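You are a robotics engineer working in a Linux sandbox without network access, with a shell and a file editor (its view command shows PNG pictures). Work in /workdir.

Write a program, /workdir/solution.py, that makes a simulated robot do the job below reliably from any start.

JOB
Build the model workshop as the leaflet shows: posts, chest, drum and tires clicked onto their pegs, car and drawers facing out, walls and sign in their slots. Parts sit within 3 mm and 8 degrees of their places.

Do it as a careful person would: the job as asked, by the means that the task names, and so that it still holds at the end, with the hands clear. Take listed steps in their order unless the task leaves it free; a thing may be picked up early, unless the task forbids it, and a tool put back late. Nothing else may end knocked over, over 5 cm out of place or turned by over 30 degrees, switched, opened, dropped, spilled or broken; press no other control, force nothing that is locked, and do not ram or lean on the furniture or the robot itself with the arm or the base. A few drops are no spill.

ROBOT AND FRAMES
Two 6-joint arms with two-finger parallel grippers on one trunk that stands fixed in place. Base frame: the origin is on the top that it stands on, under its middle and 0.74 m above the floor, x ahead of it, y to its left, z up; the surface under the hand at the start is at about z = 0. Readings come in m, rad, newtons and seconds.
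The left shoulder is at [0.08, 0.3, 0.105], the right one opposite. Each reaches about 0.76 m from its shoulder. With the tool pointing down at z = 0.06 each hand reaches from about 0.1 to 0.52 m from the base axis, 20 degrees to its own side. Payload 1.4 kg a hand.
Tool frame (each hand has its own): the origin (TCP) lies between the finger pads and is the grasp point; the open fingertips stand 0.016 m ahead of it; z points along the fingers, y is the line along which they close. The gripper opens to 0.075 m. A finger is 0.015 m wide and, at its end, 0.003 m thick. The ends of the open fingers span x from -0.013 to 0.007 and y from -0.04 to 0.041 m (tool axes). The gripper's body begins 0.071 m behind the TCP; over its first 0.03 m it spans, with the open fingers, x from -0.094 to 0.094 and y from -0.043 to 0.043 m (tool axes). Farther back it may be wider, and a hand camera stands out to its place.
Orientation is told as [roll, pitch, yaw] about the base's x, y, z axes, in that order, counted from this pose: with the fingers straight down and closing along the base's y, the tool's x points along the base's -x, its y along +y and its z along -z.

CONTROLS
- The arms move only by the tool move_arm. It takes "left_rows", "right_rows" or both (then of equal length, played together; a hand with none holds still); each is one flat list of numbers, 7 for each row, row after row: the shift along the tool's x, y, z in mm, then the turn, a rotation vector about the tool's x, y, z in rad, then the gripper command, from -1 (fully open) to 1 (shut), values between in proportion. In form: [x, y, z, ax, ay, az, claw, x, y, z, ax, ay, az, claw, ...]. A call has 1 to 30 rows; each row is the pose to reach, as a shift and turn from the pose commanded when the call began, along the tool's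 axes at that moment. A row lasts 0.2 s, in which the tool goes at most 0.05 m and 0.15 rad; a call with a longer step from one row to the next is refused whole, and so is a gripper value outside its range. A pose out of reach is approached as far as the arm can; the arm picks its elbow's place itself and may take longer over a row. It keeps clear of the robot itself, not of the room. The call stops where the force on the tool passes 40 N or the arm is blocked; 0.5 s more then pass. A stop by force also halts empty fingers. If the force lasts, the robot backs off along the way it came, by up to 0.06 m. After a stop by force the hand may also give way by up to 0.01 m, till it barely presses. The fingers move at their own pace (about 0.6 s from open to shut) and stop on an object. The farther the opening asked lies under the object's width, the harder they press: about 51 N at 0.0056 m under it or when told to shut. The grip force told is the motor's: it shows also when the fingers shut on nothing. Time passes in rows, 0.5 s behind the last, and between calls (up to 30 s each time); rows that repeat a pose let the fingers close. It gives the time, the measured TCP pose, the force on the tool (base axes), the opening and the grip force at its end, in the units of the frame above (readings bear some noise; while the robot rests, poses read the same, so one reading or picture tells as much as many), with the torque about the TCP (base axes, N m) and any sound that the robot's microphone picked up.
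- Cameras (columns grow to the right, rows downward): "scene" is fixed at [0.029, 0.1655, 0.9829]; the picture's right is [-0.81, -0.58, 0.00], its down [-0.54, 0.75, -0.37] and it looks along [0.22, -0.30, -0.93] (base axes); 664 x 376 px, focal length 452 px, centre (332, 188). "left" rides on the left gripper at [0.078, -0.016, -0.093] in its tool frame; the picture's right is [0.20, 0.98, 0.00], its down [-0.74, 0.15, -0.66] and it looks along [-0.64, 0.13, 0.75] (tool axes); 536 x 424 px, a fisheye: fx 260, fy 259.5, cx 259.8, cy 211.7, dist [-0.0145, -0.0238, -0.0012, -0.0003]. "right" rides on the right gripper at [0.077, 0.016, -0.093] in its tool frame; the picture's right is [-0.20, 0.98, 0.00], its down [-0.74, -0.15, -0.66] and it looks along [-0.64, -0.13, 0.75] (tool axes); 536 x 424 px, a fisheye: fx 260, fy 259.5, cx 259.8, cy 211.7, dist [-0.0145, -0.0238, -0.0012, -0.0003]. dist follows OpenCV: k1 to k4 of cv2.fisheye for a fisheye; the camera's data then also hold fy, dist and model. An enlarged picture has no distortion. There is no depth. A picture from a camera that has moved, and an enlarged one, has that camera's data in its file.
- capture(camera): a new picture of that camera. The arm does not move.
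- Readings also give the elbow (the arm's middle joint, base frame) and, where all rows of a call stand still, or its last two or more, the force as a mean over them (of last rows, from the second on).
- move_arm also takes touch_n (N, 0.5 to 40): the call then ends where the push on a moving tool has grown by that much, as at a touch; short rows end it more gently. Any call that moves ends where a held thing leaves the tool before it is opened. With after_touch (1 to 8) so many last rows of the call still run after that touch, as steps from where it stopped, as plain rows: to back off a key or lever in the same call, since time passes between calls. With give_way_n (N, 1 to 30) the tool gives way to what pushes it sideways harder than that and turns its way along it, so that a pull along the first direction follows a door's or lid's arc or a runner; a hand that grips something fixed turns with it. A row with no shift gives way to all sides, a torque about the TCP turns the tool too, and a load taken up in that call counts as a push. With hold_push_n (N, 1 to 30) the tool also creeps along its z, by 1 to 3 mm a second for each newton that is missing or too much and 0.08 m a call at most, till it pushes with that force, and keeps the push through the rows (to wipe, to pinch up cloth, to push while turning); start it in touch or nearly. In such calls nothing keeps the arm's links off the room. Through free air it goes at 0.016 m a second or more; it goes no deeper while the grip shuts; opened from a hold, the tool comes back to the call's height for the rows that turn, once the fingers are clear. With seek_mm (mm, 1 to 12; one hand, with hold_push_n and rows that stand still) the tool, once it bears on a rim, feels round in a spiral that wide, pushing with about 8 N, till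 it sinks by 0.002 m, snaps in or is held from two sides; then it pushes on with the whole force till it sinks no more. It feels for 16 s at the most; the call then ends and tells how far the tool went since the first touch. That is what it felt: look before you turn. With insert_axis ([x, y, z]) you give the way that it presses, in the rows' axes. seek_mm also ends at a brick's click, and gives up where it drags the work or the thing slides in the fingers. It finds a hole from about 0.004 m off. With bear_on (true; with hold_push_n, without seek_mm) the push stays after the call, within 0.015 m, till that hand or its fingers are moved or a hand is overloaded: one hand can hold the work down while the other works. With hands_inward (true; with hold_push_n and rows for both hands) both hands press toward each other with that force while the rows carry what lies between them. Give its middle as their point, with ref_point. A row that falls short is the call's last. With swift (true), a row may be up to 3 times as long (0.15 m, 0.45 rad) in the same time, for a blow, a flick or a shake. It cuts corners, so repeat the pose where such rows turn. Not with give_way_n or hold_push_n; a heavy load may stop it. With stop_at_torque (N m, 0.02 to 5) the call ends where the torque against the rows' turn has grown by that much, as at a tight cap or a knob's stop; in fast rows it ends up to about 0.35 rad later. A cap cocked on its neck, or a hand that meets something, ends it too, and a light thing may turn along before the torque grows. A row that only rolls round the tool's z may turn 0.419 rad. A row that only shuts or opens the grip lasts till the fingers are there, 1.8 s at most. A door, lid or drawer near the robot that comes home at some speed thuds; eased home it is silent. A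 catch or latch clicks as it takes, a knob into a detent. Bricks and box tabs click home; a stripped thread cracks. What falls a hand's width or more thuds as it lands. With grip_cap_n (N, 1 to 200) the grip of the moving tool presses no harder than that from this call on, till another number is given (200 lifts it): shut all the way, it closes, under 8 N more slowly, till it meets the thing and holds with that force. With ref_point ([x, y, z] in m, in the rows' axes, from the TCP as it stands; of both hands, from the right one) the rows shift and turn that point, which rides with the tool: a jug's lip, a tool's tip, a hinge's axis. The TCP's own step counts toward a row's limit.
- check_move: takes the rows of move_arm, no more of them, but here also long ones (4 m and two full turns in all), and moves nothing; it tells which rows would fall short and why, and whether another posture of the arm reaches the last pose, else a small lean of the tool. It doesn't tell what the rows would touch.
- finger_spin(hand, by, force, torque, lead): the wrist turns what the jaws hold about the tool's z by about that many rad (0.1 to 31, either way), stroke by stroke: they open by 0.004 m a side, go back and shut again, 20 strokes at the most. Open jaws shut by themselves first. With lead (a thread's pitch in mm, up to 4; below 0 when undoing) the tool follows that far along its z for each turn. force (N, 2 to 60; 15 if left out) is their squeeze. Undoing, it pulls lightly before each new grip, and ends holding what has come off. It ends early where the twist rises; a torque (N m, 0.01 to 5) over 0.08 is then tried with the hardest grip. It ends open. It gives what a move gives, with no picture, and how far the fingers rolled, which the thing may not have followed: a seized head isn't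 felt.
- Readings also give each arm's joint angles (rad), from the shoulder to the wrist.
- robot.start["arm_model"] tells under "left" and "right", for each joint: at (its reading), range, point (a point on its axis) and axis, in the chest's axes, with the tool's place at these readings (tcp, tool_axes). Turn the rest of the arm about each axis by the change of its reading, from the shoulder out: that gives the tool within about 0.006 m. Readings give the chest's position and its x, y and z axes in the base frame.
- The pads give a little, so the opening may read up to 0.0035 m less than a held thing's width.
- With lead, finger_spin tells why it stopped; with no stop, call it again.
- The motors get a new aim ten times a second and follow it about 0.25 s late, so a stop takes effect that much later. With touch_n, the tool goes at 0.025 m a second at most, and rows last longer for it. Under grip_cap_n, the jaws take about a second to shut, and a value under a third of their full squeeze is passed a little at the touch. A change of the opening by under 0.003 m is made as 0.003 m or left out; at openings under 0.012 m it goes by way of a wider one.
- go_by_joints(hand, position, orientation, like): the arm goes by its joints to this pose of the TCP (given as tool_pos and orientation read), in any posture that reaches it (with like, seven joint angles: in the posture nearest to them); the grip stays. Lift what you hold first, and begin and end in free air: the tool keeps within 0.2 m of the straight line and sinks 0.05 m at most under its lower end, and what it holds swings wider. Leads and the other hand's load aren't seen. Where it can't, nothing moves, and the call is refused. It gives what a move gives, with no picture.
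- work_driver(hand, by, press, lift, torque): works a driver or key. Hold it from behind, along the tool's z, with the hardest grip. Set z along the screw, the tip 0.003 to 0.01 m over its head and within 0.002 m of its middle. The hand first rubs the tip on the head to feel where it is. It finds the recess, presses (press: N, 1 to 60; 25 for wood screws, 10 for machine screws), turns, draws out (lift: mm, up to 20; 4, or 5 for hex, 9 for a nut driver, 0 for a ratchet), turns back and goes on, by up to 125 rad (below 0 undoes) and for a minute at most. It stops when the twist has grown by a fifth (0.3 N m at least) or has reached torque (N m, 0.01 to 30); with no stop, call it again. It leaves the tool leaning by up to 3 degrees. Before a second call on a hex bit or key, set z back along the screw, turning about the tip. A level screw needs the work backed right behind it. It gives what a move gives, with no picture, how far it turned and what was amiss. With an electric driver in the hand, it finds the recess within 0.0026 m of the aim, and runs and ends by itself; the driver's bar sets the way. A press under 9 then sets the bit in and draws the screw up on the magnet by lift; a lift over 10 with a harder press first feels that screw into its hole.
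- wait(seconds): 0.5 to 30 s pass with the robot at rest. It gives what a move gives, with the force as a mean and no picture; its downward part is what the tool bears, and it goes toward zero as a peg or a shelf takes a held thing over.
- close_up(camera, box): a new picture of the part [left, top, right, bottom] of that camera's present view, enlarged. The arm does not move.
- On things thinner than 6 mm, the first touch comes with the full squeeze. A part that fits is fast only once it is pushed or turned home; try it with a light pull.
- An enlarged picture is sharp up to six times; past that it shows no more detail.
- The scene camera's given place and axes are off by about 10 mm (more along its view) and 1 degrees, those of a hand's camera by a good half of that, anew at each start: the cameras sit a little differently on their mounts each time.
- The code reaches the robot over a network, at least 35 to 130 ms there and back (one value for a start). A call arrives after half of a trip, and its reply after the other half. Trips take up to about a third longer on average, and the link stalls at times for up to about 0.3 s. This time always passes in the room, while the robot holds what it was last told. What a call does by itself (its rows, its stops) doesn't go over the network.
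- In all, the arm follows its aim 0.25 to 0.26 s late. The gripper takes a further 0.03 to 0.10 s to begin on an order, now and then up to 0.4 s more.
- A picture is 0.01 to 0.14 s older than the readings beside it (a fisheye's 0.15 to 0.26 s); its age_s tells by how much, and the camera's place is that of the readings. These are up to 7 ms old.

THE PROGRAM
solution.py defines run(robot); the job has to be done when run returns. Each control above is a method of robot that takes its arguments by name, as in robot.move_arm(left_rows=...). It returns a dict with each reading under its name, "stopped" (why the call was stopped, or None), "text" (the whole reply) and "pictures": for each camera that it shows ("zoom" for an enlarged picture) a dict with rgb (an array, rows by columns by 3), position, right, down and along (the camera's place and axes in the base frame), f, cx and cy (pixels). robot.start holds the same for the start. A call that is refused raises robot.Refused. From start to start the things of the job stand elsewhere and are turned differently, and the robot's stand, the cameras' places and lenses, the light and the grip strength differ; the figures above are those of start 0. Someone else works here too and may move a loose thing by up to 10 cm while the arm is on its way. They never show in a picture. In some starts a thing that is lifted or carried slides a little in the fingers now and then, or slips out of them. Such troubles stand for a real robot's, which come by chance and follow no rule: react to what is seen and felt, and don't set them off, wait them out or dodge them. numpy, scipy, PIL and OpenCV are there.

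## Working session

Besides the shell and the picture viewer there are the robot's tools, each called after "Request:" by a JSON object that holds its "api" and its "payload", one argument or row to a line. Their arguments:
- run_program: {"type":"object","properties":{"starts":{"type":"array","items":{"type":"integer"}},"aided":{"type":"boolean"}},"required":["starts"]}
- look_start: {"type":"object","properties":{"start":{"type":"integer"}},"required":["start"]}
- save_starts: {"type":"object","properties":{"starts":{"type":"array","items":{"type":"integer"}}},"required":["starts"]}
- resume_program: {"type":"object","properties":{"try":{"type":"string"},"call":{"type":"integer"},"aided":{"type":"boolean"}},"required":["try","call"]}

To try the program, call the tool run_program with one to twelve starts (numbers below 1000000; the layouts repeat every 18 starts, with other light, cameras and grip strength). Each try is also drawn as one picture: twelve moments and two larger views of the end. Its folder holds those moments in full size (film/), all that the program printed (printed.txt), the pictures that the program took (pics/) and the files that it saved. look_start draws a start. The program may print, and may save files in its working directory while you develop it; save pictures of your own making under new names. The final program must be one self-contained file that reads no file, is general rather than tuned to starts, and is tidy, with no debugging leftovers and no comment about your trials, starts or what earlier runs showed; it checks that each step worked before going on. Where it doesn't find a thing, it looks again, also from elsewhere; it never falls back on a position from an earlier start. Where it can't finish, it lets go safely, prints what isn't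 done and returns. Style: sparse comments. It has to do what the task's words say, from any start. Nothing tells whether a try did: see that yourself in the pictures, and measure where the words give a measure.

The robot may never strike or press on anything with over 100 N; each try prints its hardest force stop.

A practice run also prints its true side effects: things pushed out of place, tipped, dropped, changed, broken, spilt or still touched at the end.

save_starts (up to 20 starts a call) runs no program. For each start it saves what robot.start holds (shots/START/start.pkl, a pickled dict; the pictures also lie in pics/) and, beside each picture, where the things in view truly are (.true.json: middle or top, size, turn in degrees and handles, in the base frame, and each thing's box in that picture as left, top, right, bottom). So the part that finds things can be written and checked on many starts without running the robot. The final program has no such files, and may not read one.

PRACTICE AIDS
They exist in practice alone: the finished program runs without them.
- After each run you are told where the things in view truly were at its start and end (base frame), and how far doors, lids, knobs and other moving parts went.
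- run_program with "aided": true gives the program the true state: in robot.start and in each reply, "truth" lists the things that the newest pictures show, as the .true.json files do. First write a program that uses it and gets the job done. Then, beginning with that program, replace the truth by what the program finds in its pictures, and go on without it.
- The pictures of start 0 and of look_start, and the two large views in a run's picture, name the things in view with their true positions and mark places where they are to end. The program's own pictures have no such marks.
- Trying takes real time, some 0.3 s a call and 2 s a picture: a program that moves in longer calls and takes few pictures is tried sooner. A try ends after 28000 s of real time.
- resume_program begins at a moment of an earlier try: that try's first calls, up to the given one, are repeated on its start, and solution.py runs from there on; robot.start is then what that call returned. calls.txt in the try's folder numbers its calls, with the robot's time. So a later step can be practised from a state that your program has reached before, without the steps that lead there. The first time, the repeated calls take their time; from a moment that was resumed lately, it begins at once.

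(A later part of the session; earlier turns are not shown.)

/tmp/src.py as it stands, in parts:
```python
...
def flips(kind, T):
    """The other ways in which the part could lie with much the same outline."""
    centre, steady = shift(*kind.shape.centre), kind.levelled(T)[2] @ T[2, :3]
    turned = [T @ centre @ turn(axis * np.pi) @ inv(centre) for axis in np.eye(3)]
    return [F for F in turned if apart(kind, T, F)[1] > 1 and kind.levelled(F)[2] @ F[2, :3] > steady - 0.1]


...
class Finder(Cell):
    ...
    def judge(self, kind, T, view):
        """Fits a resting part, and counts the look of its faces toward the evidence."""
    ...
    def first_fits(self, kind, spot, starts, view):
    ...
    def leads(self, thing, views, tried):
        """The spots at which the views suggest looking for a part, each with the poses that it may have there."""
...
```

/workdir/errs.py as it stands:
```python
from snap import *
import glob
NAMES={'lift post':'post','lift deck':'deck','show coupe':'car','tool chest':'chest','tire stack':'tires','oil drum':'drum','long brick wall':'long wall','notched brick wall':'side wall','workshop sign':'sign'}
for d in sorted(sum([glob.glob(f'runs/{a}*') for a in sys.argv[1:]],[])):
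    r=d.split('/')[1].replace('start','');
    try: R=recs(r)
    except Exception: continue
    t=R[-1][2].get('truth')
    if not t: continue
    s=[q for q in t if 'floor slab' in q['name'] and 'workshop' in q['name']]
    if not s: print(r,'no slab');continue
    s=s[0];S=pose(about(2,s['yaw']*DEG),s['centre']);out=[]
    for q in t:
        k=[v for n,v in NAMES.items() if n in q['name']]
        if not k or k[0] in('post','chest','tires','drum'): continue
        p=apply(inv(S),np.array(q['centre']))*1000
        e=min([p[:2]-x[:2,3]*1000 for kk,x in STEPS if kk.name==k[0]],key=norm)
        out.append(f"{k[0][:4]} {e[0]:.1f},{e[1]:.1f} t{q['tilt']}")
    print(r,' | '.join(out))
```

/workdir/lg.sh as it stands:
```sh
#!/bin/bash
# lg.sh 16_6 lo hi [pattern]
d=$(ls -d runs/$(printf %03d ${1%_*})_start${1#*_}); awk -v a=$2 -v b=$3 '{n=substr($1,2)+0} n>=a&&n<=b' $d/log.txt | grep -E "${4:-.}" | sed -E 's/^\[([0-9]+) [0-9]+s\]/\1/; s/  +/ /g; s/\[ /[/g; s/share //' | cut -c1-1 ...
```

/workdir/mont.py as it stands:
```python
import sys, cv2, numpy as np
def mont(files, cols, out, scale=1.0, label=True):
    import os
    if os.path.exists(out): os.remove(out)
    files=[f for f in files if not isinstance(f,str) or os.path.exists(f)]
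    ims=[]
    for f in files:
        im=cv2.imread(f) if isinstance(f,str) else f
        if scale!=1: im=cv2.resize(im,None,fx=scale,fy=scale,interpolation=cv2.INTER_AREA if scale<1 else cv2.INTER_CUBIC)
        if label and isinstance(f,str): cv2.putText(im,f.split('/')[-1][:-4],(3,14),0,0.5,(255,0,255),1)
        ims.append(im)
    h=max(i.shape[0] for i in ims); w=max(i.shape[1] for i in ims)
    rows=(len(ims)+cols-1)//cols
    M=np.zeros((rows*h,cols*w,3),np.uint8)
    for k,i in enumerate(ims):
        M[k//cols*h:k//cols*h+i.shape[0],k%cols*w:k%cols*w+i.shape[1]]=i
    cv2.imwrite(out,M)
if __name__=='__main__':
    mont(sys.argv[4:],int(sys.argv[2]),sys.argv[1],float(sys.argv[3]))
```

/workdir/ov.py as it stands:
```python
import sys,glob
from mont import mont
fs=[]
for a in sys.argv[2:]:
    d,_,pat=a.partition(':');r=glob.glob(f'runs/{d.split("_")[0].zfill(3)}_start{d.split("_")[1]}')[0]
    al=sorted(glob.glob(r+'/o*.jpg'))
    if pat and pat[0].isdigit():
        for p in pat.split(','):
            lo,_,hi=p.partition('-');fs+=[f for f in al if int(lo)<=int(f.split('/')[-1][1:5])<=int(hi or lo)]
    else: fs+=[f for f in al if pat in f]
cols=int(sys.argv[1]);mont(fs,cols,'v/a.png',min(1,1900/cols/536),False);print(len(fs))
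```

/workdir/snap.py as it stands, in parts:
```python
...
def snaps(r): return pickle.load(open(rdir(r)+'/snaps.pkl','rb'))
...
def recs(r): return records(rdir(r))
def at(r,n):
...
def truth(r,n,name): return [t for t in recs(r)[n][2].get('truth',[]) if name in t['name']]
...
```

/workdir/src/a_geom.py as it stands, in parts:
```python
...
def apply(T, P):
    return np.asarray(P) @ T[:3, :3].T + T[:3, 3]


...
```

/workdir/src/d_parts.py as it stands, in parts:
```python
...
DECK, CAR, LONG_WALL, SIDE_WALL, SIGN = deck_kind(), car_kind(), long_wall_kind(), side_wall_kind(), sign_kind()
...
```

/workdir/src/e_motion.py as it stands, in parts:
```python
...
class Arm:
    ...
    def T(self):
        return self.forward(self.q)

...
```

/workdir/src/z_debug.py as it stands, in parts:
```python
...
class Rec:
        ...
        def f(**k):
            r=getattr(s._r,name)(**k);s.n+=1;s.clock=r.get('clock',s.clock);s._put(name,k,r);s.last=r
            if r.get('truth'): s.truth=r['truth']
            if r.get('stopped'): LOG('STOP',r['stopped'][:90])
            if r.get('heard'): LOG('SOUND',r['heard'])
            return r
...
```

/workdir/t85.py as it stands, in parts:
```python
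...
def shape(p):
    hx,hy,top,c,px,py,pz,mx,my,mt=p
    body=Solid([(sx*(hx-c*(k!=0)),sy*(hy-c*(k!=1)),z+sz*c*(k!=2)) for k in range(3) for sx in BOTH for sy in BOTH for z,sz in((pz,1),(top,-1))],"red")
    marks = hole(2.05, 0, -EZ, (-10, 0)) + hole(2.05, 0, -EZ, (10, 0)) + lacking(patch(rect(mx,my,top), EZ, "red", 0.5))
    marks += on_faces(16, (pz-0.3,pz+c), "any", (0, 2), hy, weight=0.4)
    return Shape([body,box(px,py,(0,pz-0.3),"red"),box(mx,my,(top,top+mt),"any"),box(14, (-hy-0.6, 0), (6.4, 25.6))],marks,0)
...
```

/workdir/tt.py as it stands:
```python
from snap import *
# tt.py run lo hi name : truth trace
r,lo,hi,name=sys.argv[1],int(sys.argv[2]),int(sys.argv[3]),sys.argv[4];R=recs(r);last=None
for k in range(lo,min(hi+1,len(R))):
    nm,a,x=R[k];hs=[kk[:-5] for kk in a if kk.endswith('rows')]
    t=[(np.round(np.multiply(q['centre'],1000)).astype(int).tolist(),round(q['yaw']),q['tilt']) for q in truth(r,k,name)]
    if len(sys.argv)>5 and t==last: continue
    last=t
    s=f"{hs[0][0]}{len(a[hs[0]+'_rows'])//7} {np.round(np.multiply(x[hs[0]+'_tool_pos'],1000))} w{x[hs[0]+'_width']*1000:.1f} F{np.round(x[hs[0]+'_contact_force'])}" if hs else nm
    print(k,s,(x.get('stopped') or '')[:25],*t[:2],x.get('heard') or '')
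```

```bash
cd /workdir && cat > t95.py <<'E'
from snap import *
r='28_76'
ns=[k for k in snaps(r) if k<=714 and recs(r)[k][0]=='capture'][-7:];V=[at(r,k)[1] for k in ns];job=at(r,714)[0]
th=[t for t in job.things if t.kind is SIGN][0];L=job.leads(th,V,[])
for n in (696,723,725,744,764):
  job,v=at(r,n)
  for spot,starts in [(th.middle,[th.T])]+L:
    t0=time.time();F=job.first_fits(SIGN,spot,starts,v)
    if F: F+=[job.judge(SIGN,T,v) for T in flips(SIGN,max(F,key=lambda f:f.evidence).T)]
    print(n,spot,round(time.time()-t0,1),[(round(f.evidence),round(f.share,2),(apply(f.T,SIGN.shape.centre)*1000).round(),f.T[2,2].round(2)) for f in sorted(F,key=lambda f:-f.evidence)[:2]])
E
./py t95.py; ./lg.sh 28_79 380 740 | grep -vE " slab | miss " | cut -c1-120 | head -130
```

```text
696 [0.402 0.165 0.03 ] 3.1 [(-51, 0.34, array([413., 178.,  23.]), -0.02), (-59, 0.37, array([412., 176.,  24.]), 0.16)]
696 [0.462 0.11  0.032] 2.6 [(-48, 0.3, array([408., 112.,  33.]), -1.0), (-56, 0.31, array([421., 125.,  33.]), 1.0)]
696 [0.412 0.185 0.017] 3.3 [(153, 0.8, array([414., 184.,  20.]), 1.0), (153, 0.81, array([414., 184.,  20.]), 1.0)]
723 [0.402 0.165 0.03 ] 3.1 [(14, 0.87, array([397., 185.,  28.]), 0.99), (13, 0.85, array([398., 185.,  27.]), 1.0)]
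723 [0.462 0.11  0.032] 1.8 [(-3, 0.15, array([432., 105.,  32.]), 1.0), (-3, 0.14, array([431., 105.,  32.]), 1.0)]
723 [0.412 0.185 0.017] 3.3 [(14, 0.93, array([412., 189.,  10.]), -0.98), (13, 0.9, array([412., 184.,   8.]), 0.98)]
725 [0.402 0.165 0.03 ] 2.0 [(121, 0.65, array([420., 192.,  27.]), 1.0), (-32, 0.56, array([417., 194.,  28.]), -1.0)]
725 [0.462 0.11  0.032] 2.5 [(0, 0.37, array([423., 112.,  32.]), -1.0), (0, 0.37, array([423., 112.,  32.]), 1.0)]
725 [0.412 0.185 0.017] 3.5 [(151, 0.8, array([415., 183.,  20.]), 1.0), (150, 0.8, array([415., 183.,  20.]), 1.0)]
744 [0.402 0.165 0.03 ] 2.0 [(3, 0.6, array([443., 179.,  30.]), -1.0), (3, 0.58, array([443., 178.,  30.]), -0.99)]
744 [0.462 0.11  0.032] 1.9 [(0, 0.42, array([389., 136.,  33.]), -1.0), (0, 0.42, array([390., 137.,  33.]), -1.0)]
744 [0.412 0.185 0.017] 2.3 [(7, 0.85, array([415., 181.,  20.]), -1.0), (7, 0.85, array([415., 181.,  21.]), 1.0)]
764 [0.402 0.165 0.03 ] 3.0 [(84, 0.63, array([414., 190.,  28.]), 0.99), (40, 0.55, array([414., 180.,  20.]), -0.12)]
764 [0.462 0.11  0.032] 2.3 [(-3, 0.17, array([415., 133.,  34.]), -1.0), (-4, 0.16, array([414., 132.,  34.]), 1.0)]
764 [0.412 0.185 0.017] 3.2 [(146, 0.74, array([412., 182.,  21.]), 1.0), (146, 0.74, array([412., 182.,  21.]), 1.0)]
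381 look tires 0.71 n 196 [1.65 0.35 -0.1 -0.51 -0.23 -1.25]
385 shut 12.5 [0.48 0.11 -0.59 -0.06 -0.07 -0.17]
388 gauge tires 0.13 n 20 [-4.61 -0.18 -3.38 -0.08 -4.65 -0.06] 2
389 gauge tires 0.42 n 50 [-5.32 0.16 -6.04 -0.07 -3.53 0.07] 5
392 gauge tires 0.57 n 138 [2.47 -0.66 -3.4 -0.4 6.73 0.26] 1
399 gauge tires 0.52 n 127 [-0.08 0.06 -0.2 0.02 -0.06 -0.06] 1
403 gauge tires 0.52 n 129 [-0.14 0.02 -0.18 0.06 -0.04 -0. ] 1
405 light
408 gauge tires 0.39 n 97 [0.11 0.1 -0.02 -0.48 -0.06 -0.02] 1
409 gauge tires 0.42 n 97 [0.89 0.2 -0.75 -0.52 0.62 -0.02] 2
410 gauge tires 0.46 n 86 [1.98 0.41 -1.63 0.68 -5.8 -0.05] 5
411 eased
413 gauge tires 0.45 n 119 [0.33 0.06 -0.66 0.66 -0.03 0.13] 1
414 gauge tires 0.47 n 118 [0.3 0.03 -0.63 0.61 -0.06 0.13] 2
415 gauge tires 0.49 n 94 [0.19 0.02 -0.46 0.58 0.03 0. ] 5
416 eased
418 gauge tires 0.47 n 124 [0.46 0.22 -0.09 0.18 -0.03 0.06] 1
419 gauge tires 0.48 n 120 [0.41 0.18 0.02 0.2 -0.01 0.14] 2
420 gauge tires 0.50 n 96 [0.37 0.2 0.08 0.03 0.05 -0.06] 5
421 eased
421 MISSED tires 0
423 gauge tires 0.48 n 126 [-0.03 -0.11 -0.03 0.23 0.01 -0. ] 1
424 gauge tires 0.47 n 118 [-0.03 -0.1 -0.06 0.23 0.02 0.11] 2
425 gauge tires 0.49 n 95 [-0.05 -0.09 -0.06 0.19 -0.02 0.04] 5
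429 gauge tires 0.50 n 132 [-0.38 -0.05 0.11 -0.11 -0.06 0.02] 1
435 gauge tires 0.53 n 140 [0.09 -0.14 0.02 0.01 0.03 0.14] 1
444 gauge tires 0.53 n 137 [0.05 0.23 0.03 0.06 -0.04 0.22] 1
449 gauge tires 0.55 n 143 [0.23 -0.26 0.07 -0.05 0.01 0.11] 1
451 light
452 rubbed
453 sought
455 gauge tires 0.46 n 123 [-0.12 0.09 -0.29 -0.02 0.09 0.12] 1
456 gauge tires 0.47 n 119 [-0.12 0.06 -0.27 0.08 0.12 0.01] 2
457 gauge tires 0.50 n 96 [-0.13 0.07 -0.29 0.16 0.13 0.05] 5
458 eased
460 gauge tires 0.46 n 122 [-0.04 -0.31 0.01 -0.14 -0. -0.02] 1
461 gauge tires 0.48 n 121 [-0.09 -0.35 0.11 -0.13 -0. 0.07] 2
462 gauge tires 0.50 n 96 [-0.1 -0.35 0.13 -0.11 0.01 0.15] 5
463 eased
465 gauge tires 0.46 n 121 [0.21 0.43 0.13 0.09 0.03 0.11] 1
466 gauge tires 0.46 n 116 [0.19 0.42 0.18 0.05 -0.01 0.16] 2
467 gauge tires 0.50 n 96 [0.13 0.4 0.29 0.11 0.14 0.2 ] 5
468 eased
468 MISSED tires 1
470 gauge tires 0.47 n 123 [-0.23 0.07 -0.3 -0.17 -0.23 0. ] 1
471 gauge tires 0.47 n 119 [-0.14 0.08 -0.43 -0.01 -0.27 0.06] 2
472 gauge tires 0.51 n 97 [-0.25 0.04 -0.24 -0.09 -0.22 0.04] 5
478 gauge tires 0.55 n 143 [-0.17 -0.06 0.32 -0.09 -0.06 0.01] 1
480 witness tires 0.43 n 14 [0.35 -0.15 0.57 0.51 0.9 -0.19]
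484 gauge tires 0.57 n 149 [0.12 0.3 -0.19 -0.1 0.01 0.05] 1
486 witness tires 0.72 n 18 [-0.4 0.01 -0.54 -1.06 -0.23 -0.03]
493 gauge tires 0.54 n 141 [0.75 0.06 -0.75 0.93 -0.24 0.16] 1
495 witness tires 0.74 n 19 [-0.51 0.06 -0.65 -1.01 -0.24 0.03]
496 light
498 gauge tires 0.47 n 123 [0.68 0.5 -0.6 1.02 -0.29 0.15] 1
499 gauge tires 0.48 n 121 [0.61 0.48 -0.5 0.97 -0.23 0.14] 2
500 gauge tires 0.50 n 96 [0.53 0.46 -0.38 0.9 -0.14 -0.08] 5
502 witness tires 0.57 n 14 [-0.44 0.08 -0.51 -0.69 -0.05 0.03]
502 eased
504 gauge tires 0.47 n 123 [0.27 -0.08 -0.77 0.9 -0.09 0.19] 1
505 gauge tires 0.48 n 122 [0.2 -0.11 -0.66 0.84 -0.1 0.16] 2
506 gauge tires 0.51 n 97 [0.13 -0.11 -0.57 0.8 -0.05 0.03] 5
508 witness tires 0.63 n 15 [-0.5 0.12 -0.68 -0.87 -0.23 0.07]
508 eased
510 gauge tires 0.47 n 124 [0.82 0.36 -0.91 0.88 -0.15 0.15] 1
511 gauge tires 0.47 n 120 [0.81 0.36 -0.9 0.96 -0.18 0.19] 2
512 gauge tires 0.51 n 99 [0.72 0.29 -0.7 0.93 -0.11 0.44] 5
514 witness tires 0.59 n 14 [-0.6 0.11 -0.6 -0.75 0.03 0.03]
514 eased
514 MISSED tires 2
516 gauge tires 0.46 n 122 [0.72 0.72 -0.62 0.71 -0.16 0.04] 1
517 gauge tires 0.48 n 121 [0.72 0.72 -0.62 0.76 -0.13 0.23] 2
518 gauge tires 0.52 n 100 [0.63 0.65 -0.41 0.79 -0.09 -0.32] 5
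522 gauge tires 0.55 n 145 [0.17 -0.19 -0.18 0.05 -0.04 0.14] 1
524 witness tires 0.74 n 18 [-0.45 0.05 -0.67 -1.02 -0.2 0.01]
531 gauge tires 0.55 n 144 [0.47 0.12 -0.62 0.98 -0.15 0.15] 1
533 witness tires 0.70 n 17 [-0.48 0.06 -0.52 -0.87 -0.37 0.03]
534 light
535 rubbed
536 sought
538 gauge tires 0.46 n 121 [0.82 0.55 -0.6 0.77 -0.42 0.11] 1
539 gauge tires 0.46 n 118 [0.88 0.62 -0.6 0.85 -0.39 0.13] 2
540 gauge tires 0.49 n 94 [0.87 0.61 -0.57 0.82 -0.35 0.08] 5
542 witness tires 0.49 n 12 [-0.53 0.14 -0.68 -0.79 -0.39 0.06]
542 eased
544 gauge tires 0.46 n 121 [0.55 0.48 -0.6 0.78 -0.41 0.21] 1
545 gauge tires 0.47 n 118 [0.47 0.46 -0.49 0.86 -0.42 0.16] 2
546 gauge tires 0.49 n 93 [0.39 0.44 -0.37 0.79 -0.39 0.07] 5
548 witness tires 0.60 n 16 [-0.54 0.15 -0.74 -0.74 -0.03 0.06]
548 eased
550 gauge tires 0.46 n 121 [0.81 0.03 -1.1 0.77 -0.12 0.2 ] 1
551 gauge tires 0.48 n 120 [0.75 -0.01 -0.98 0.82 -0.1 0.19] 2
552 gauge tires 0.51 n 98 [0.74 0. -0.99 0.77 0. 0.16] 5
554 witness tires 0.51 n 12 [-0.54 0.13 -0.72 -0.78 -0. 0.06]
554 eased
554 MISSED tires 3
556 gauge tires 0.47 n 124 [0.38 0.6 -0.75 0.72 -0.06 0.1 ] 1
557 gauge tires 0.48 n 122 [0.33 0.55 -0.65 0.86 -0.08 0.14] 2
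558 gauge tires 0.52 n 100 [0.28 0.53 -0.55 0.8 -0.03 0.11] 5
565 gauge tires 0.58 n 151 [0.18 -0.14 -0.06 0.05 -0.16 -0.02] 1
567 witness tires 0.40 n 10 [-0.48 0.1 -0.12 0.04 0.67 0.02]
578 gauge tires 0.49 n 131 [-0.04 0.25 -0. -0. 0.13 0.19] 1
579 gauge tires 0.51 n 128 [-0.08 0.22 0.06 0.04 0.14 0.15] 2
581 witness tires 0.40 n 11 [-0.05 -0.05 0.02 -0.1 0.34 0.01]
585 gauge tires 0.51 n 134 [0.31 -0.13 0.21 0.01 -0.06 0.1 ] 1
587 light
588 rubbed
592 gauge tires 0.48 n 125 [-0.35 -0.1 -0.45 -0.02 -0.05 0.01] 1
593 gauge tires 0.49 n 124 [-0.32 -0.07 -0.54 -0. 0.02 -0.03] 2
594 gauge tires 0.51 n 97 [-0.43 -0.14 -0.32 0.09 0.08 0.04] 5
595 eased
597 gauge tires 0.46 n 121 [0.26 0.19 -0.29 -0.09 -0.1 0.02] 1
598 gauge tires 0.47 n 120 [0.27 0.1 -0.19 0.01 -0.03 0.02] 2
599 gauge tires 0.50 n 96 [0.24 0.07 -0.13 0.12 0.02 -0.02] 5
600 eased
602 gauge tires 0.47 n 124 [0.1 0.12 0.36 -0.1 -0.11 -0.04] 1
603 gauge tires 0.46 n 116 [0.11 0.13 0.32 -0.06 -0.09 0.09] 2
604 gauge tires 0.49 n 93 [-0. 0.09 0.49 -0.04 0. 0.01] 5
605 eased
605 MISSED tires 4
607 gauge tires 0.46 n 122 [-0.08 -0.31 -0.2 -0.1 -0.04 0.06] 1
608 gauge tires 0.46 n 117 [-0.04 -0.3 -0.29 -0.05 -0.06 0.1 ] 2
609 gauge tires 0.48 n 93 [-0.15 -0.34 -0.1 -0.08 -0.05 0.11] 5
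615 gauge tires 0.53 n 141 [0.19 0.16 -0.15 -0.13 -0.12 0.12] 1
621 gauge tires 0.54 n 144 [-0.07 0.08 -0.17 -0.09 0.12 0.2 ] 1
623 light
624 rubbed
625 sought
627 gauge tires 0.47 n 124 [-0.02 -0.2 -0.03 0.15 0.09 0.11] 1
628 gauge tires 0.47 n 118 [-0.06 -0.24 0.06 0.26 0.06 -0. ] 2
```

```bash
cd /workdir && ./py tt.py 28_79 383 422 "tire" | grep -v "close_up\|capture" | cut -c1-140; ./lg.sh 28_79 403 421 miss | tail -8; ./py ov.py 4 28_79:381,388,389,392,403,410,420,486
```

```text
383 r6 [ 296. -243.   27.] w28.1 F[ 0. -1.  1.]  ([294, -247, 13], -48, 0) 
384 r2 [ 295. -243.   25.] w28.1 F[1. 0. 1.]  ([294, -247, 13], -48, 0) 
385 r5 [ 296. -244.   25.] w12.5 F[ 0. -0. -0.]  ([295, -248, 24], -41, 1) 
386 r7 [ 296. -243.   68.] w12.5 F[ 1. -0. -1.]  ([295, -248, 67], -41, 1) 
387 r12 [381.  29.  77.] w12.5 F[-3. -3. -2.]  ([385, 12, 69], -66, 1) 
391 r6 [372.  32.  54.] w17.5 F[-3. -3. -1.]  ([375, 16, 46], -67, 4) 
394 r3 [373.  31.  46.] w17.8 F[-0. -1. -1.]  ([378, 13, 37], -66, 2) 
395 r2 [377.  32.  49.] w17.8 F[-3. -3. -1.]  ([381, 15, 41], -67, 2) 
396 r2 [374.  31.  46.] w17.8 F[4. 2. 1.]  ([378, 13, 37], -67, 2) 
397 r2 [376.  33.  49.] w17.8 F[-2. -2. -2.]  ([380, 15, 40], -67, 2) 
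398 r2 [375.  32.  48.] w17.8 F[ 0. -0. -0.]  ([379, 14, 39], -67, 3) 
401 r2 [376.  33.  50.] w17.8 F[0. 0. 0.]  ([381, 15, 42], -67, 3) 
402 r2 [374.  33.  49.] w17.8 F[-2. -1. -0.]  ([379, 15, 41], -67, 2) 
405 r12 [374.  33.  40.] w17.8 F[ 0. -2.  7.]  ([379, 14, 33], -67, 2) 
406 r2 [374.  33.  40.] w17.8 F[ 3.  1. 10.]  ([379, 14, 33], -67, 2) 
407 r2 [374.  33.  39.] w17.8 F[-1. -4.  8.]  ([379, 14, 33], -67, 2) 
412 r3 [375.  31.  38.] w17.8 F[ 0. -3. 15.]  ([380, 13, 33], -66, 3) 
417 r3 [375.  30.  37.] w17.9 F[ 0. -4. 18.]  ([380, 13, 33], -67, 4) 
422 r3 [375.  31.  39.] w17.9 F[-2. -4.  9.]  ([380, 13, 33], -67, 4) 
404 miss [-0.15 0.01 10.57 -0.15 0.01 10.57] [0.06 -0.02 -0.09] [-2.2 -1.4 -0.5]
405 miss [-0.06 0.23 1.74 -0.06 0.23 1.74] [0.23 -0.14 0. ] [0.2 -2.5 7. ]
405 miss [-0.06 0.23 1.74 -0.06 0.23 1.74] [0.23 -0.14 0. ] [0.2 -2.5 7. ]
411 miss [-0.06 -0.18 4.23 -0.06 -0.18 4.23] [0.42 5.75 -0.04] [-0.7 -4.4 8.5]
416 miss [-0.2 0.01 4.46 -0.2 0.01 4.46] [0.42 0.29 0.09] [0.1 -3. 14.8]
421 miss [-0.31 0.02 4.63 -0.31 0.02 4.63] [-0.03 -0.58 -0.15] [0.5 -3.7 18.4]
9
```

View /workdir/v/a.png

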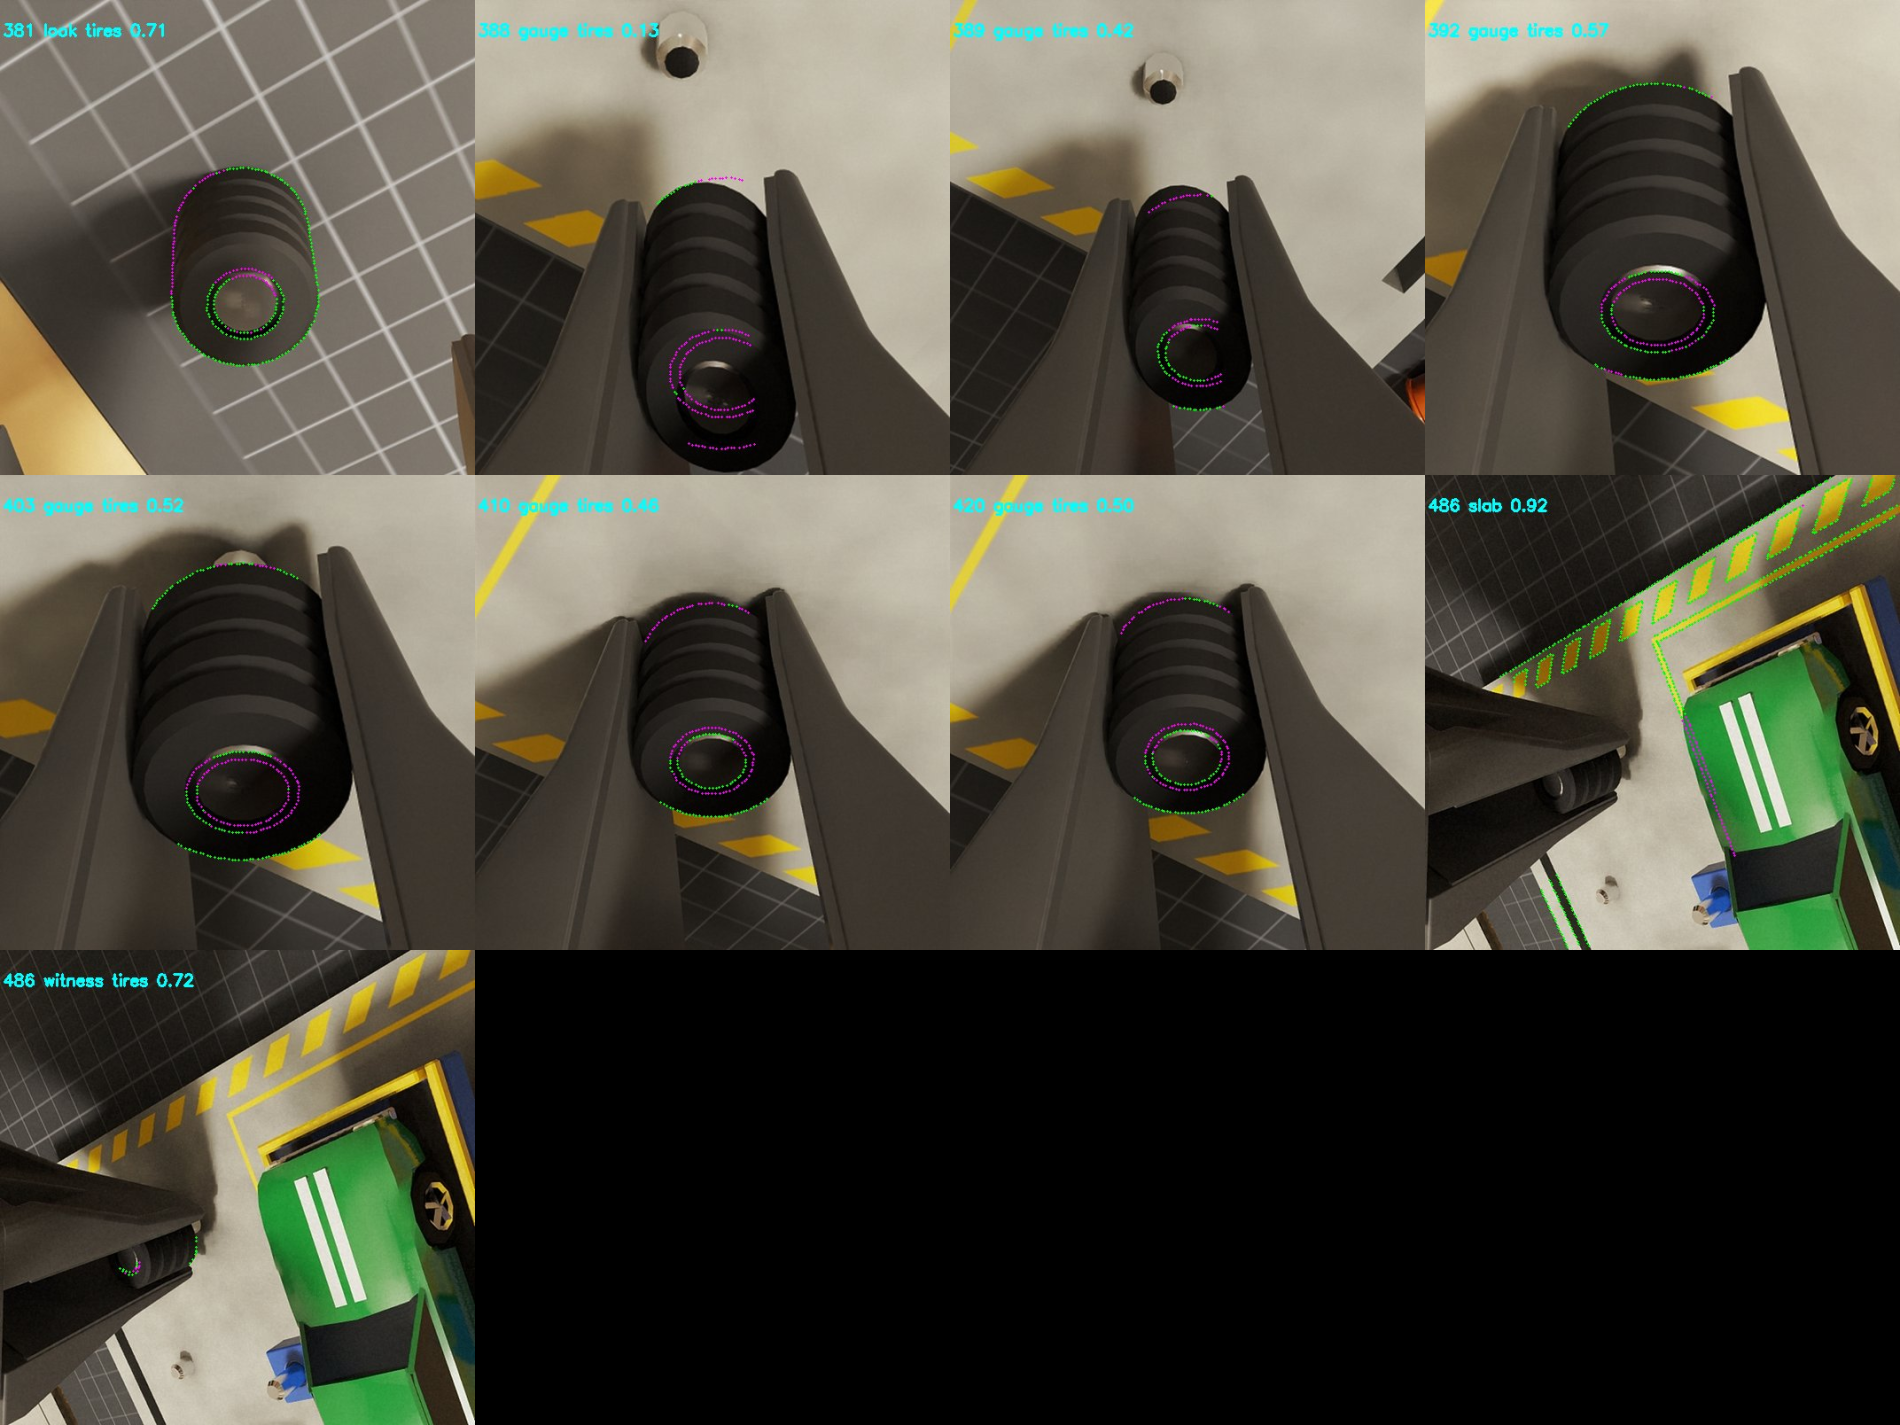

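```bash
cd /workdir && cat > t96.py <<'E'
from snap import *
import re
for d in sorted(glob.glob('runs/02[178]_start*')):
    r=str(int(d[5:8]))+'_'+d.split('start')[1];R=recs(r);out=[]
    for n,(nm,k,x) in enumerate(R):
        if k and k.get('grip_cap_n')==25:
            h='left' if 'left_rows' in k else 'right'
            a,b=truth(r,n-1,'tire'),truth(r,n,'tire')
            if a and b: out.append((round(x[h+'_width']*1000,1),round((b[0]['centre'][2]-a[0]['centre'][2])*1000),a[0]['tilt'],b[0]['tilt']))
    print(r,out,end='; ');recs.cache_clear()
E
./py t96.py; echo; ./lg.sh 28_79 700 727 | grep -v " slab " | cut -c1-150;  ./py tt.py 28_79 704 727 "drum" | grep -v "close_up\|capture" | cut -c1-140
```

```text
21_60 []; 21_61 []; 21_62 []; 21_63 []; 21_64 []; 21_65 []; 21_66 []; 21_67 []; 21_68 []; 21_69 []; 21_70 []; 21_71 []; 27_60 [(12.5, 0, 0, 0)]; 27_61 [(12.5, 1, 0, 1)]; 27_62 [(12.5, 0, 0, 1)]; 27_63 [(12.8, 0, 7, 7)]; 27_64 [(12.5, 1, 0, 1)]; 27_65 [(12.7, 1, 0, 0)]; 27_66 [(12.6, 0, 0, 1)]; 27_67 [(12.7, 1, 0, 1)]; 27_68 [(12.5, 0, 0, 0)]; 27_69 [(12.2, 0, 0, 0)]; 27_70 [(12.2, 0, 0, 0)]; 27_71 [(12.2, 0, 0, 0)]; 28_72 [(12.5, 0, 0, 0)]; 28_73 [(12.7, 0, 0, 0)]; 28_74 [(12.7, 1, 0, 1), (12.7, 0, 0, 0)]; 28_75 [(12.2, 1, 9, 9)]; 28_76 [(12.9, 0, 0, 1)]; 28_77 [(13.6, 0, 0, 1)]; 28_78 [(12.8, 0, 0, 1)]; 28_79 [(12.5, 11, 0, 1), (12.9, 3, 0, 0)]; 28_80 [(12.7, 0, 0, 0)]; 28_81 [(12.9, 0, 7, 7)]; 28_82 [(12.8, 0, 0, 0)]; 28_83 [(12.7, 0, 0, 0)]; 
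704 shut 15.0 [1.15 -0.07 1.31 0.03 -0.04 -0.03]
707 gauge drum 0.79 n 147 [1.66 0.46 -0.53 -0.15 -0.42 0.33] 2
710 STOP stopped in row 8 (right hand): the force on the tool changed by as much as was asked; the 
711 down [-0.26 0.02 6.55 0.15 0.57 0.02] [1.3 0. 4.2]
712 TROUBLE the drum does not come down where it should
712 ==== drum right spot 2.6 (0, 37) (0, 36) tilt 36
714 gauge drum 0.85 n 154 [-0.29 0.05 0.33 1.05 1.27 0.94] 1
717 STOP stopped in row 8 (right hand): the force on the tool changed by as much as was asked; the 
718 down [-0.69 0.05 6.54 0.15 0.33 -0.06] [-0.6 -1.6 3.2]
719 TROUBLE the drum does not come down where it should
719 ==== drum right spot 2.6 (0, 37) (0, 36) tilt 36
721 gauge drum 0.86 n 164 [0.19 -0.06 0.37 0.41 -0.15 0.15] 1
724 STOP stopped in row 7 (right hand): the force on the tool changed by as much as was asked; the 
725 down [-1.19 -0.35 6.26 -0.02 0.68 -0.05] [2.8 0.6 3.5]
726 opened [0.52 0.32 -1.52 0.47 -0.26 0.18] [0.6 0.1 1.2]
704 r5 [468. -11.  36.] w15.0 F[-2. -1.  0.]  ([476, -9, 10], 4, 90) 
705 r7 [468. -12.  77.] w15.0 F[ 0.  0. -2.]  ([476, -10, 49], -11, 90) 
706 r22 [ 160. -111.   60.] w15.0 F[-1. -2.  0.]  ([163, -125, 52], 14, 8) 
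708 r7 [ 159. -117.   30.] w15.0 F[-0. -0.  1.]  ([160, -130, 23], 15, 7) 
709 r2 [ 160. -115.   29.] w15.0 F[-2. -1.  0.]  ([162, -129, 22], 15, 7) 
710 r10 [ 161. -114.   20.] w15.0 F[-2. -1.  1.] stopped in row 8 (right h ([162, -128, 13], 14, 7) 
711 r5 [ 160. -115.   19.] w15.0 F[1. 0. 4.]  ([163, -129, 12], 15, 7) 
712 r6 [ 162. -115.   54.] w15.0 F[ 0.  0. -2.]  ([163, -129, 46], 15, 8) 
713 r4 [ 162. -114.   56.] w15.0 F[ 2.  1. -1.]  ([164, -129, 48], 15, 8) 
715 r6 [ 160. -116.   32.] w15.0 F[-0. -0.  0.]  ([161, -129, 24], 15, 8) 
716 r2 [ 160. -115.   29.] w15.0 F[ 0.  0. -0.]  ([162, -129, 21], 14, 9) 
717 r10 [ 160. -115.   21.] w15.0 F[ 2.  1. -1.] stopped in row 8 (right h ([162, -129, 13], 14, 9) 
718 r5 [ 160. -114.   20.] w15.0 F[-1. -2.  3.]  ([162, -129, 13], 14, 9) 
719 r6 [ 163. -113.   54.] w15.0 F[ 0. -1. -1.]  ([165, -127, 45], 14, 9) 
720 r4 [ 161. -115.   58.] w15.0 F[-1. -2. -2.]  ([163, -128, 49], 14, 10) 
722 r6 [ 160. -115.   32.] w15.0 F[0. 1. 1.]  ([162, -129, 24], 15, 8) 
723 r2 [ 162. -115.   30.] w15.0 F[-3. -2.  0.]  ([163, -128, 22], 14, 9) 
724 r10 [ 160. -115.   21.] w15.0 F[ 0. -1.  1.] stopped in row 7 (right h ([162, -129, 13], 14, 9) 
725 r5 [ 160. -115.   20.] w15.0 F[3. 1. 4.]  ([162, -129, 12], 14, 8) 
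726 r4 [ 161. -114.   19.] w45.0 F[1. 0. 1.]  ([164, -127, 12], 16, 0) 
727 r7 [ 162. -114.   61.] w45.0 F[-0. -1. -2.]  ([164, -127, 12], 16, 0) 
```

```bash
cd /workdir && ./lg.sh 28_75 545 700 | grep -E "====|shut|MISSED|HOME|light|rubbed|sought|eased|pushed|witness|gauge" | cut -c1-130 | awk '!/gauge/ || ++n%3==0' | head -70; ./py errs.py 028 | cut -c1-220
```

```text
547 ==== drum right seat 0.0 (0, 30) (0, 30) tilt 0
553 shut 14.6 [0.18 0.27 -0.12 -0.15 -0.11 -0.1 ]
569 gauge drum 0.83 n 120 [-0.76 0.03 0.44 -0.07 1.12 0.14] 1
571 light
574 eased
575 pushed 14 False [1.7 0.2 14.7]
576 pushed 22 False [1.5 -2. 21.7]
577 pushed 30 False [0.8 -3. 30.8]
578 pushed 30 False [-0.4 -3.5 30.4]
579 MISSED drum 0
584 gauge drum 0.83 n 124 [0.12 -0.05 -0.11 0.22 -0.06 0.02] 1
591 light
595 eased
596 pushed 14 False [1.4 -0.7 15.1]
597 pushed 22 False [1.4 -3.3 22.4]
598 pushed 30 False [2.8 -4.2 31.3]
599 pushed 30 False [0.8 -4.2 28.9]
600 MISSED drum 1
602 gauge drum 0.84 n 125 [0.23 0.26 0.03 -0.09 0.17 0.02] 1
609 witness drum 0.84 n 62 [0.26 -0.52 0.55 -0.39 -0.36 0.37]
616 witness drum 0.86 n 61 [-0.06 -0.44 0.46 -0.3 0.02 0.18]
621 gauge drum 0.82 n 119 [-0.18 -0.18 0.69 0.2 0. 0.07] 1
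623 witness drum 0.86 n 61 [0.1 -0.35 0.46 -0.22 -0.28 0.18]
624 light
625 rubbed
625 MISSED drum 2
632 witness drum 0.86 n 65 [0.14 -0.49 0.57 -0.34 -0.18 0.39]
636 gauge drum 0.81 n 120 [0.17 -0.11 0.73 0.29 -0.14 0.11] 1
638 witness drum 0.83 n 62 [-0.05 -0.4 0.48 -0.17 0.04 0.29]
643 witness drum 0.87 n 62 [0.02 -0.35 0.43 -0.12 -0.08 0.24]
644 light
648 witness drum 0.76 n 30 [-0.07 0.28 0.21 0.57 0.16 0.01]
648 eased
649 pushed 14 False [1.3 -1.5 13.2]
650 pushed 22 False [1.2 -1.8 22.6]
651 pushed 30 False [0.8 -2.8 30. ]
652 pushed 30 False [1. -3.4 31.4]
653 MISSED drum 3
655 gauge drum 0.81 n 120 [0.29 -0.12 0.34 -0.46 0.42 0.14] 1
660 witness drum 0.86 n 61 [0.21 -0.55 0.52 -0.49 -0.3 0.36]
667 witness drum 0.84 n 57 [-0.17 -0.31 0.36 -0.23 0.18 0.09]
668 light
670 gauge drum 0.82 n 119 [0.25 -0.02 0.88 0.2 0.32 0.08] 1
672 witness drum 0.77 n 34 [0.11 0.19 0.17 0.49 -0.22 0.06]
672 eased
673 pushed 14 False [1.8 -2. 13.2]
674 pushed 22 False [1.9 -5.1 22.6]
675 pushed 30 False [0.8 -4. 31.2]
676 pushed 30 False [0.1 -5. 30. ]
677 MISSED drum 4
693 gauge drum 0.81 n 118 [0.3 0.12 0.11 -0.05 0.09 -0.02] 1
695 light
699 eased
700 pushed 14 False [2.3 -0.7 13. ]
028_72 long -1.2,0.2 t0 | side 0.4,0.6 t0 | side -0.4,-0.6 t0 | sign 0.7,-0.1 t0 | deck 0.7,-0.2 t0 | car -0.3,-0.3 t0
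028_73 long -0.8,0.0 t0 | side -0.0,-0.1 t0 | side 1.0,0.1 t1 | sign 0.1,-0.0 t0 | deck -1.0,0.7 t0 | car 1.0,0.6 t0
028_74 long 0.4,-0.2 t0 | side 0.6,-0.8 t0 | side 0.2,-1.0 t0 | sign 0.6,-1.2 t0 | deck 0.5,-0.6 t0 | car 1.0,0.8 t0
028_75 long 0.0,0.2 t0 | side -0.2,-0.7 t0 | side 0.3,-0.3 t0 | sign -0.2,-0.1 t0 | deck -0.2,-0.7 t0 | car -0.2,-0.7 t0
028_76 long -0.2,0.3 t0 | side -0.6,0.5 t0 | side -0.4,-0.6 t0 | sign -167.9,68.4 t0 | deck -0.4,0.7 t0 | car -1.4,0.6 t0
028_77 long -0.9,-0.7 t0 | side 0.5,0.4 t1 | side -0.5,-1.4 t0 | sign 0.2,-1.2 t0 | deck -0.0,-0.7 t0 | car -0.0,-0.7 t0
028_78 long -0.1,0.6 t0 | side 0.2,-0.9 t0 | side -0.2,0.9 t0 | sign -0.3,-0.1 t0 | deck -0.2,1.0 t0 | car -0.2,1.0 t0
028_79 long 0.7,0.1 t0 | side -0.2,-0.2 t1 | side 1.1,-1.8 t0 | sign 0.1,-1.1 t0 | deck -0.0,-1.0 t0 | car 1.1,-0.1 t0
028_80 long 0.3,1.0 t0 | side 0.0,0.1 t0 | side -0.0,0.9 t0 | sign -1.9,0.0 t0 | deck 0.0,-0.3 t0 | car 0.0,-0.3 t0
028_81 long 0.0,0.0 t0 | side -0.0,0.0 t0 | side 0.0,0.0 t0 | sign -0.0,0.0 t0 | deck 0.0,0.0 t0 | car 0.0,1.0 t0
028_82 long 0.5,0.1 t0 | side 0.0,0.8 t0 | side -0.0,-0.8 t0 | sign -0.1,-0.0 t0 | deck 0.9,-0.3 t0 | car -0.1,0.7 t0
028_83 long -0.2,-0.5 t0 | side -36.0,-261.7 t90 | side -0.4,0.1 t0 | sign -103.9,-84.7 t0 | deck -0.6,-1.0 t0 | car -1.5,-0.7 t0
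```

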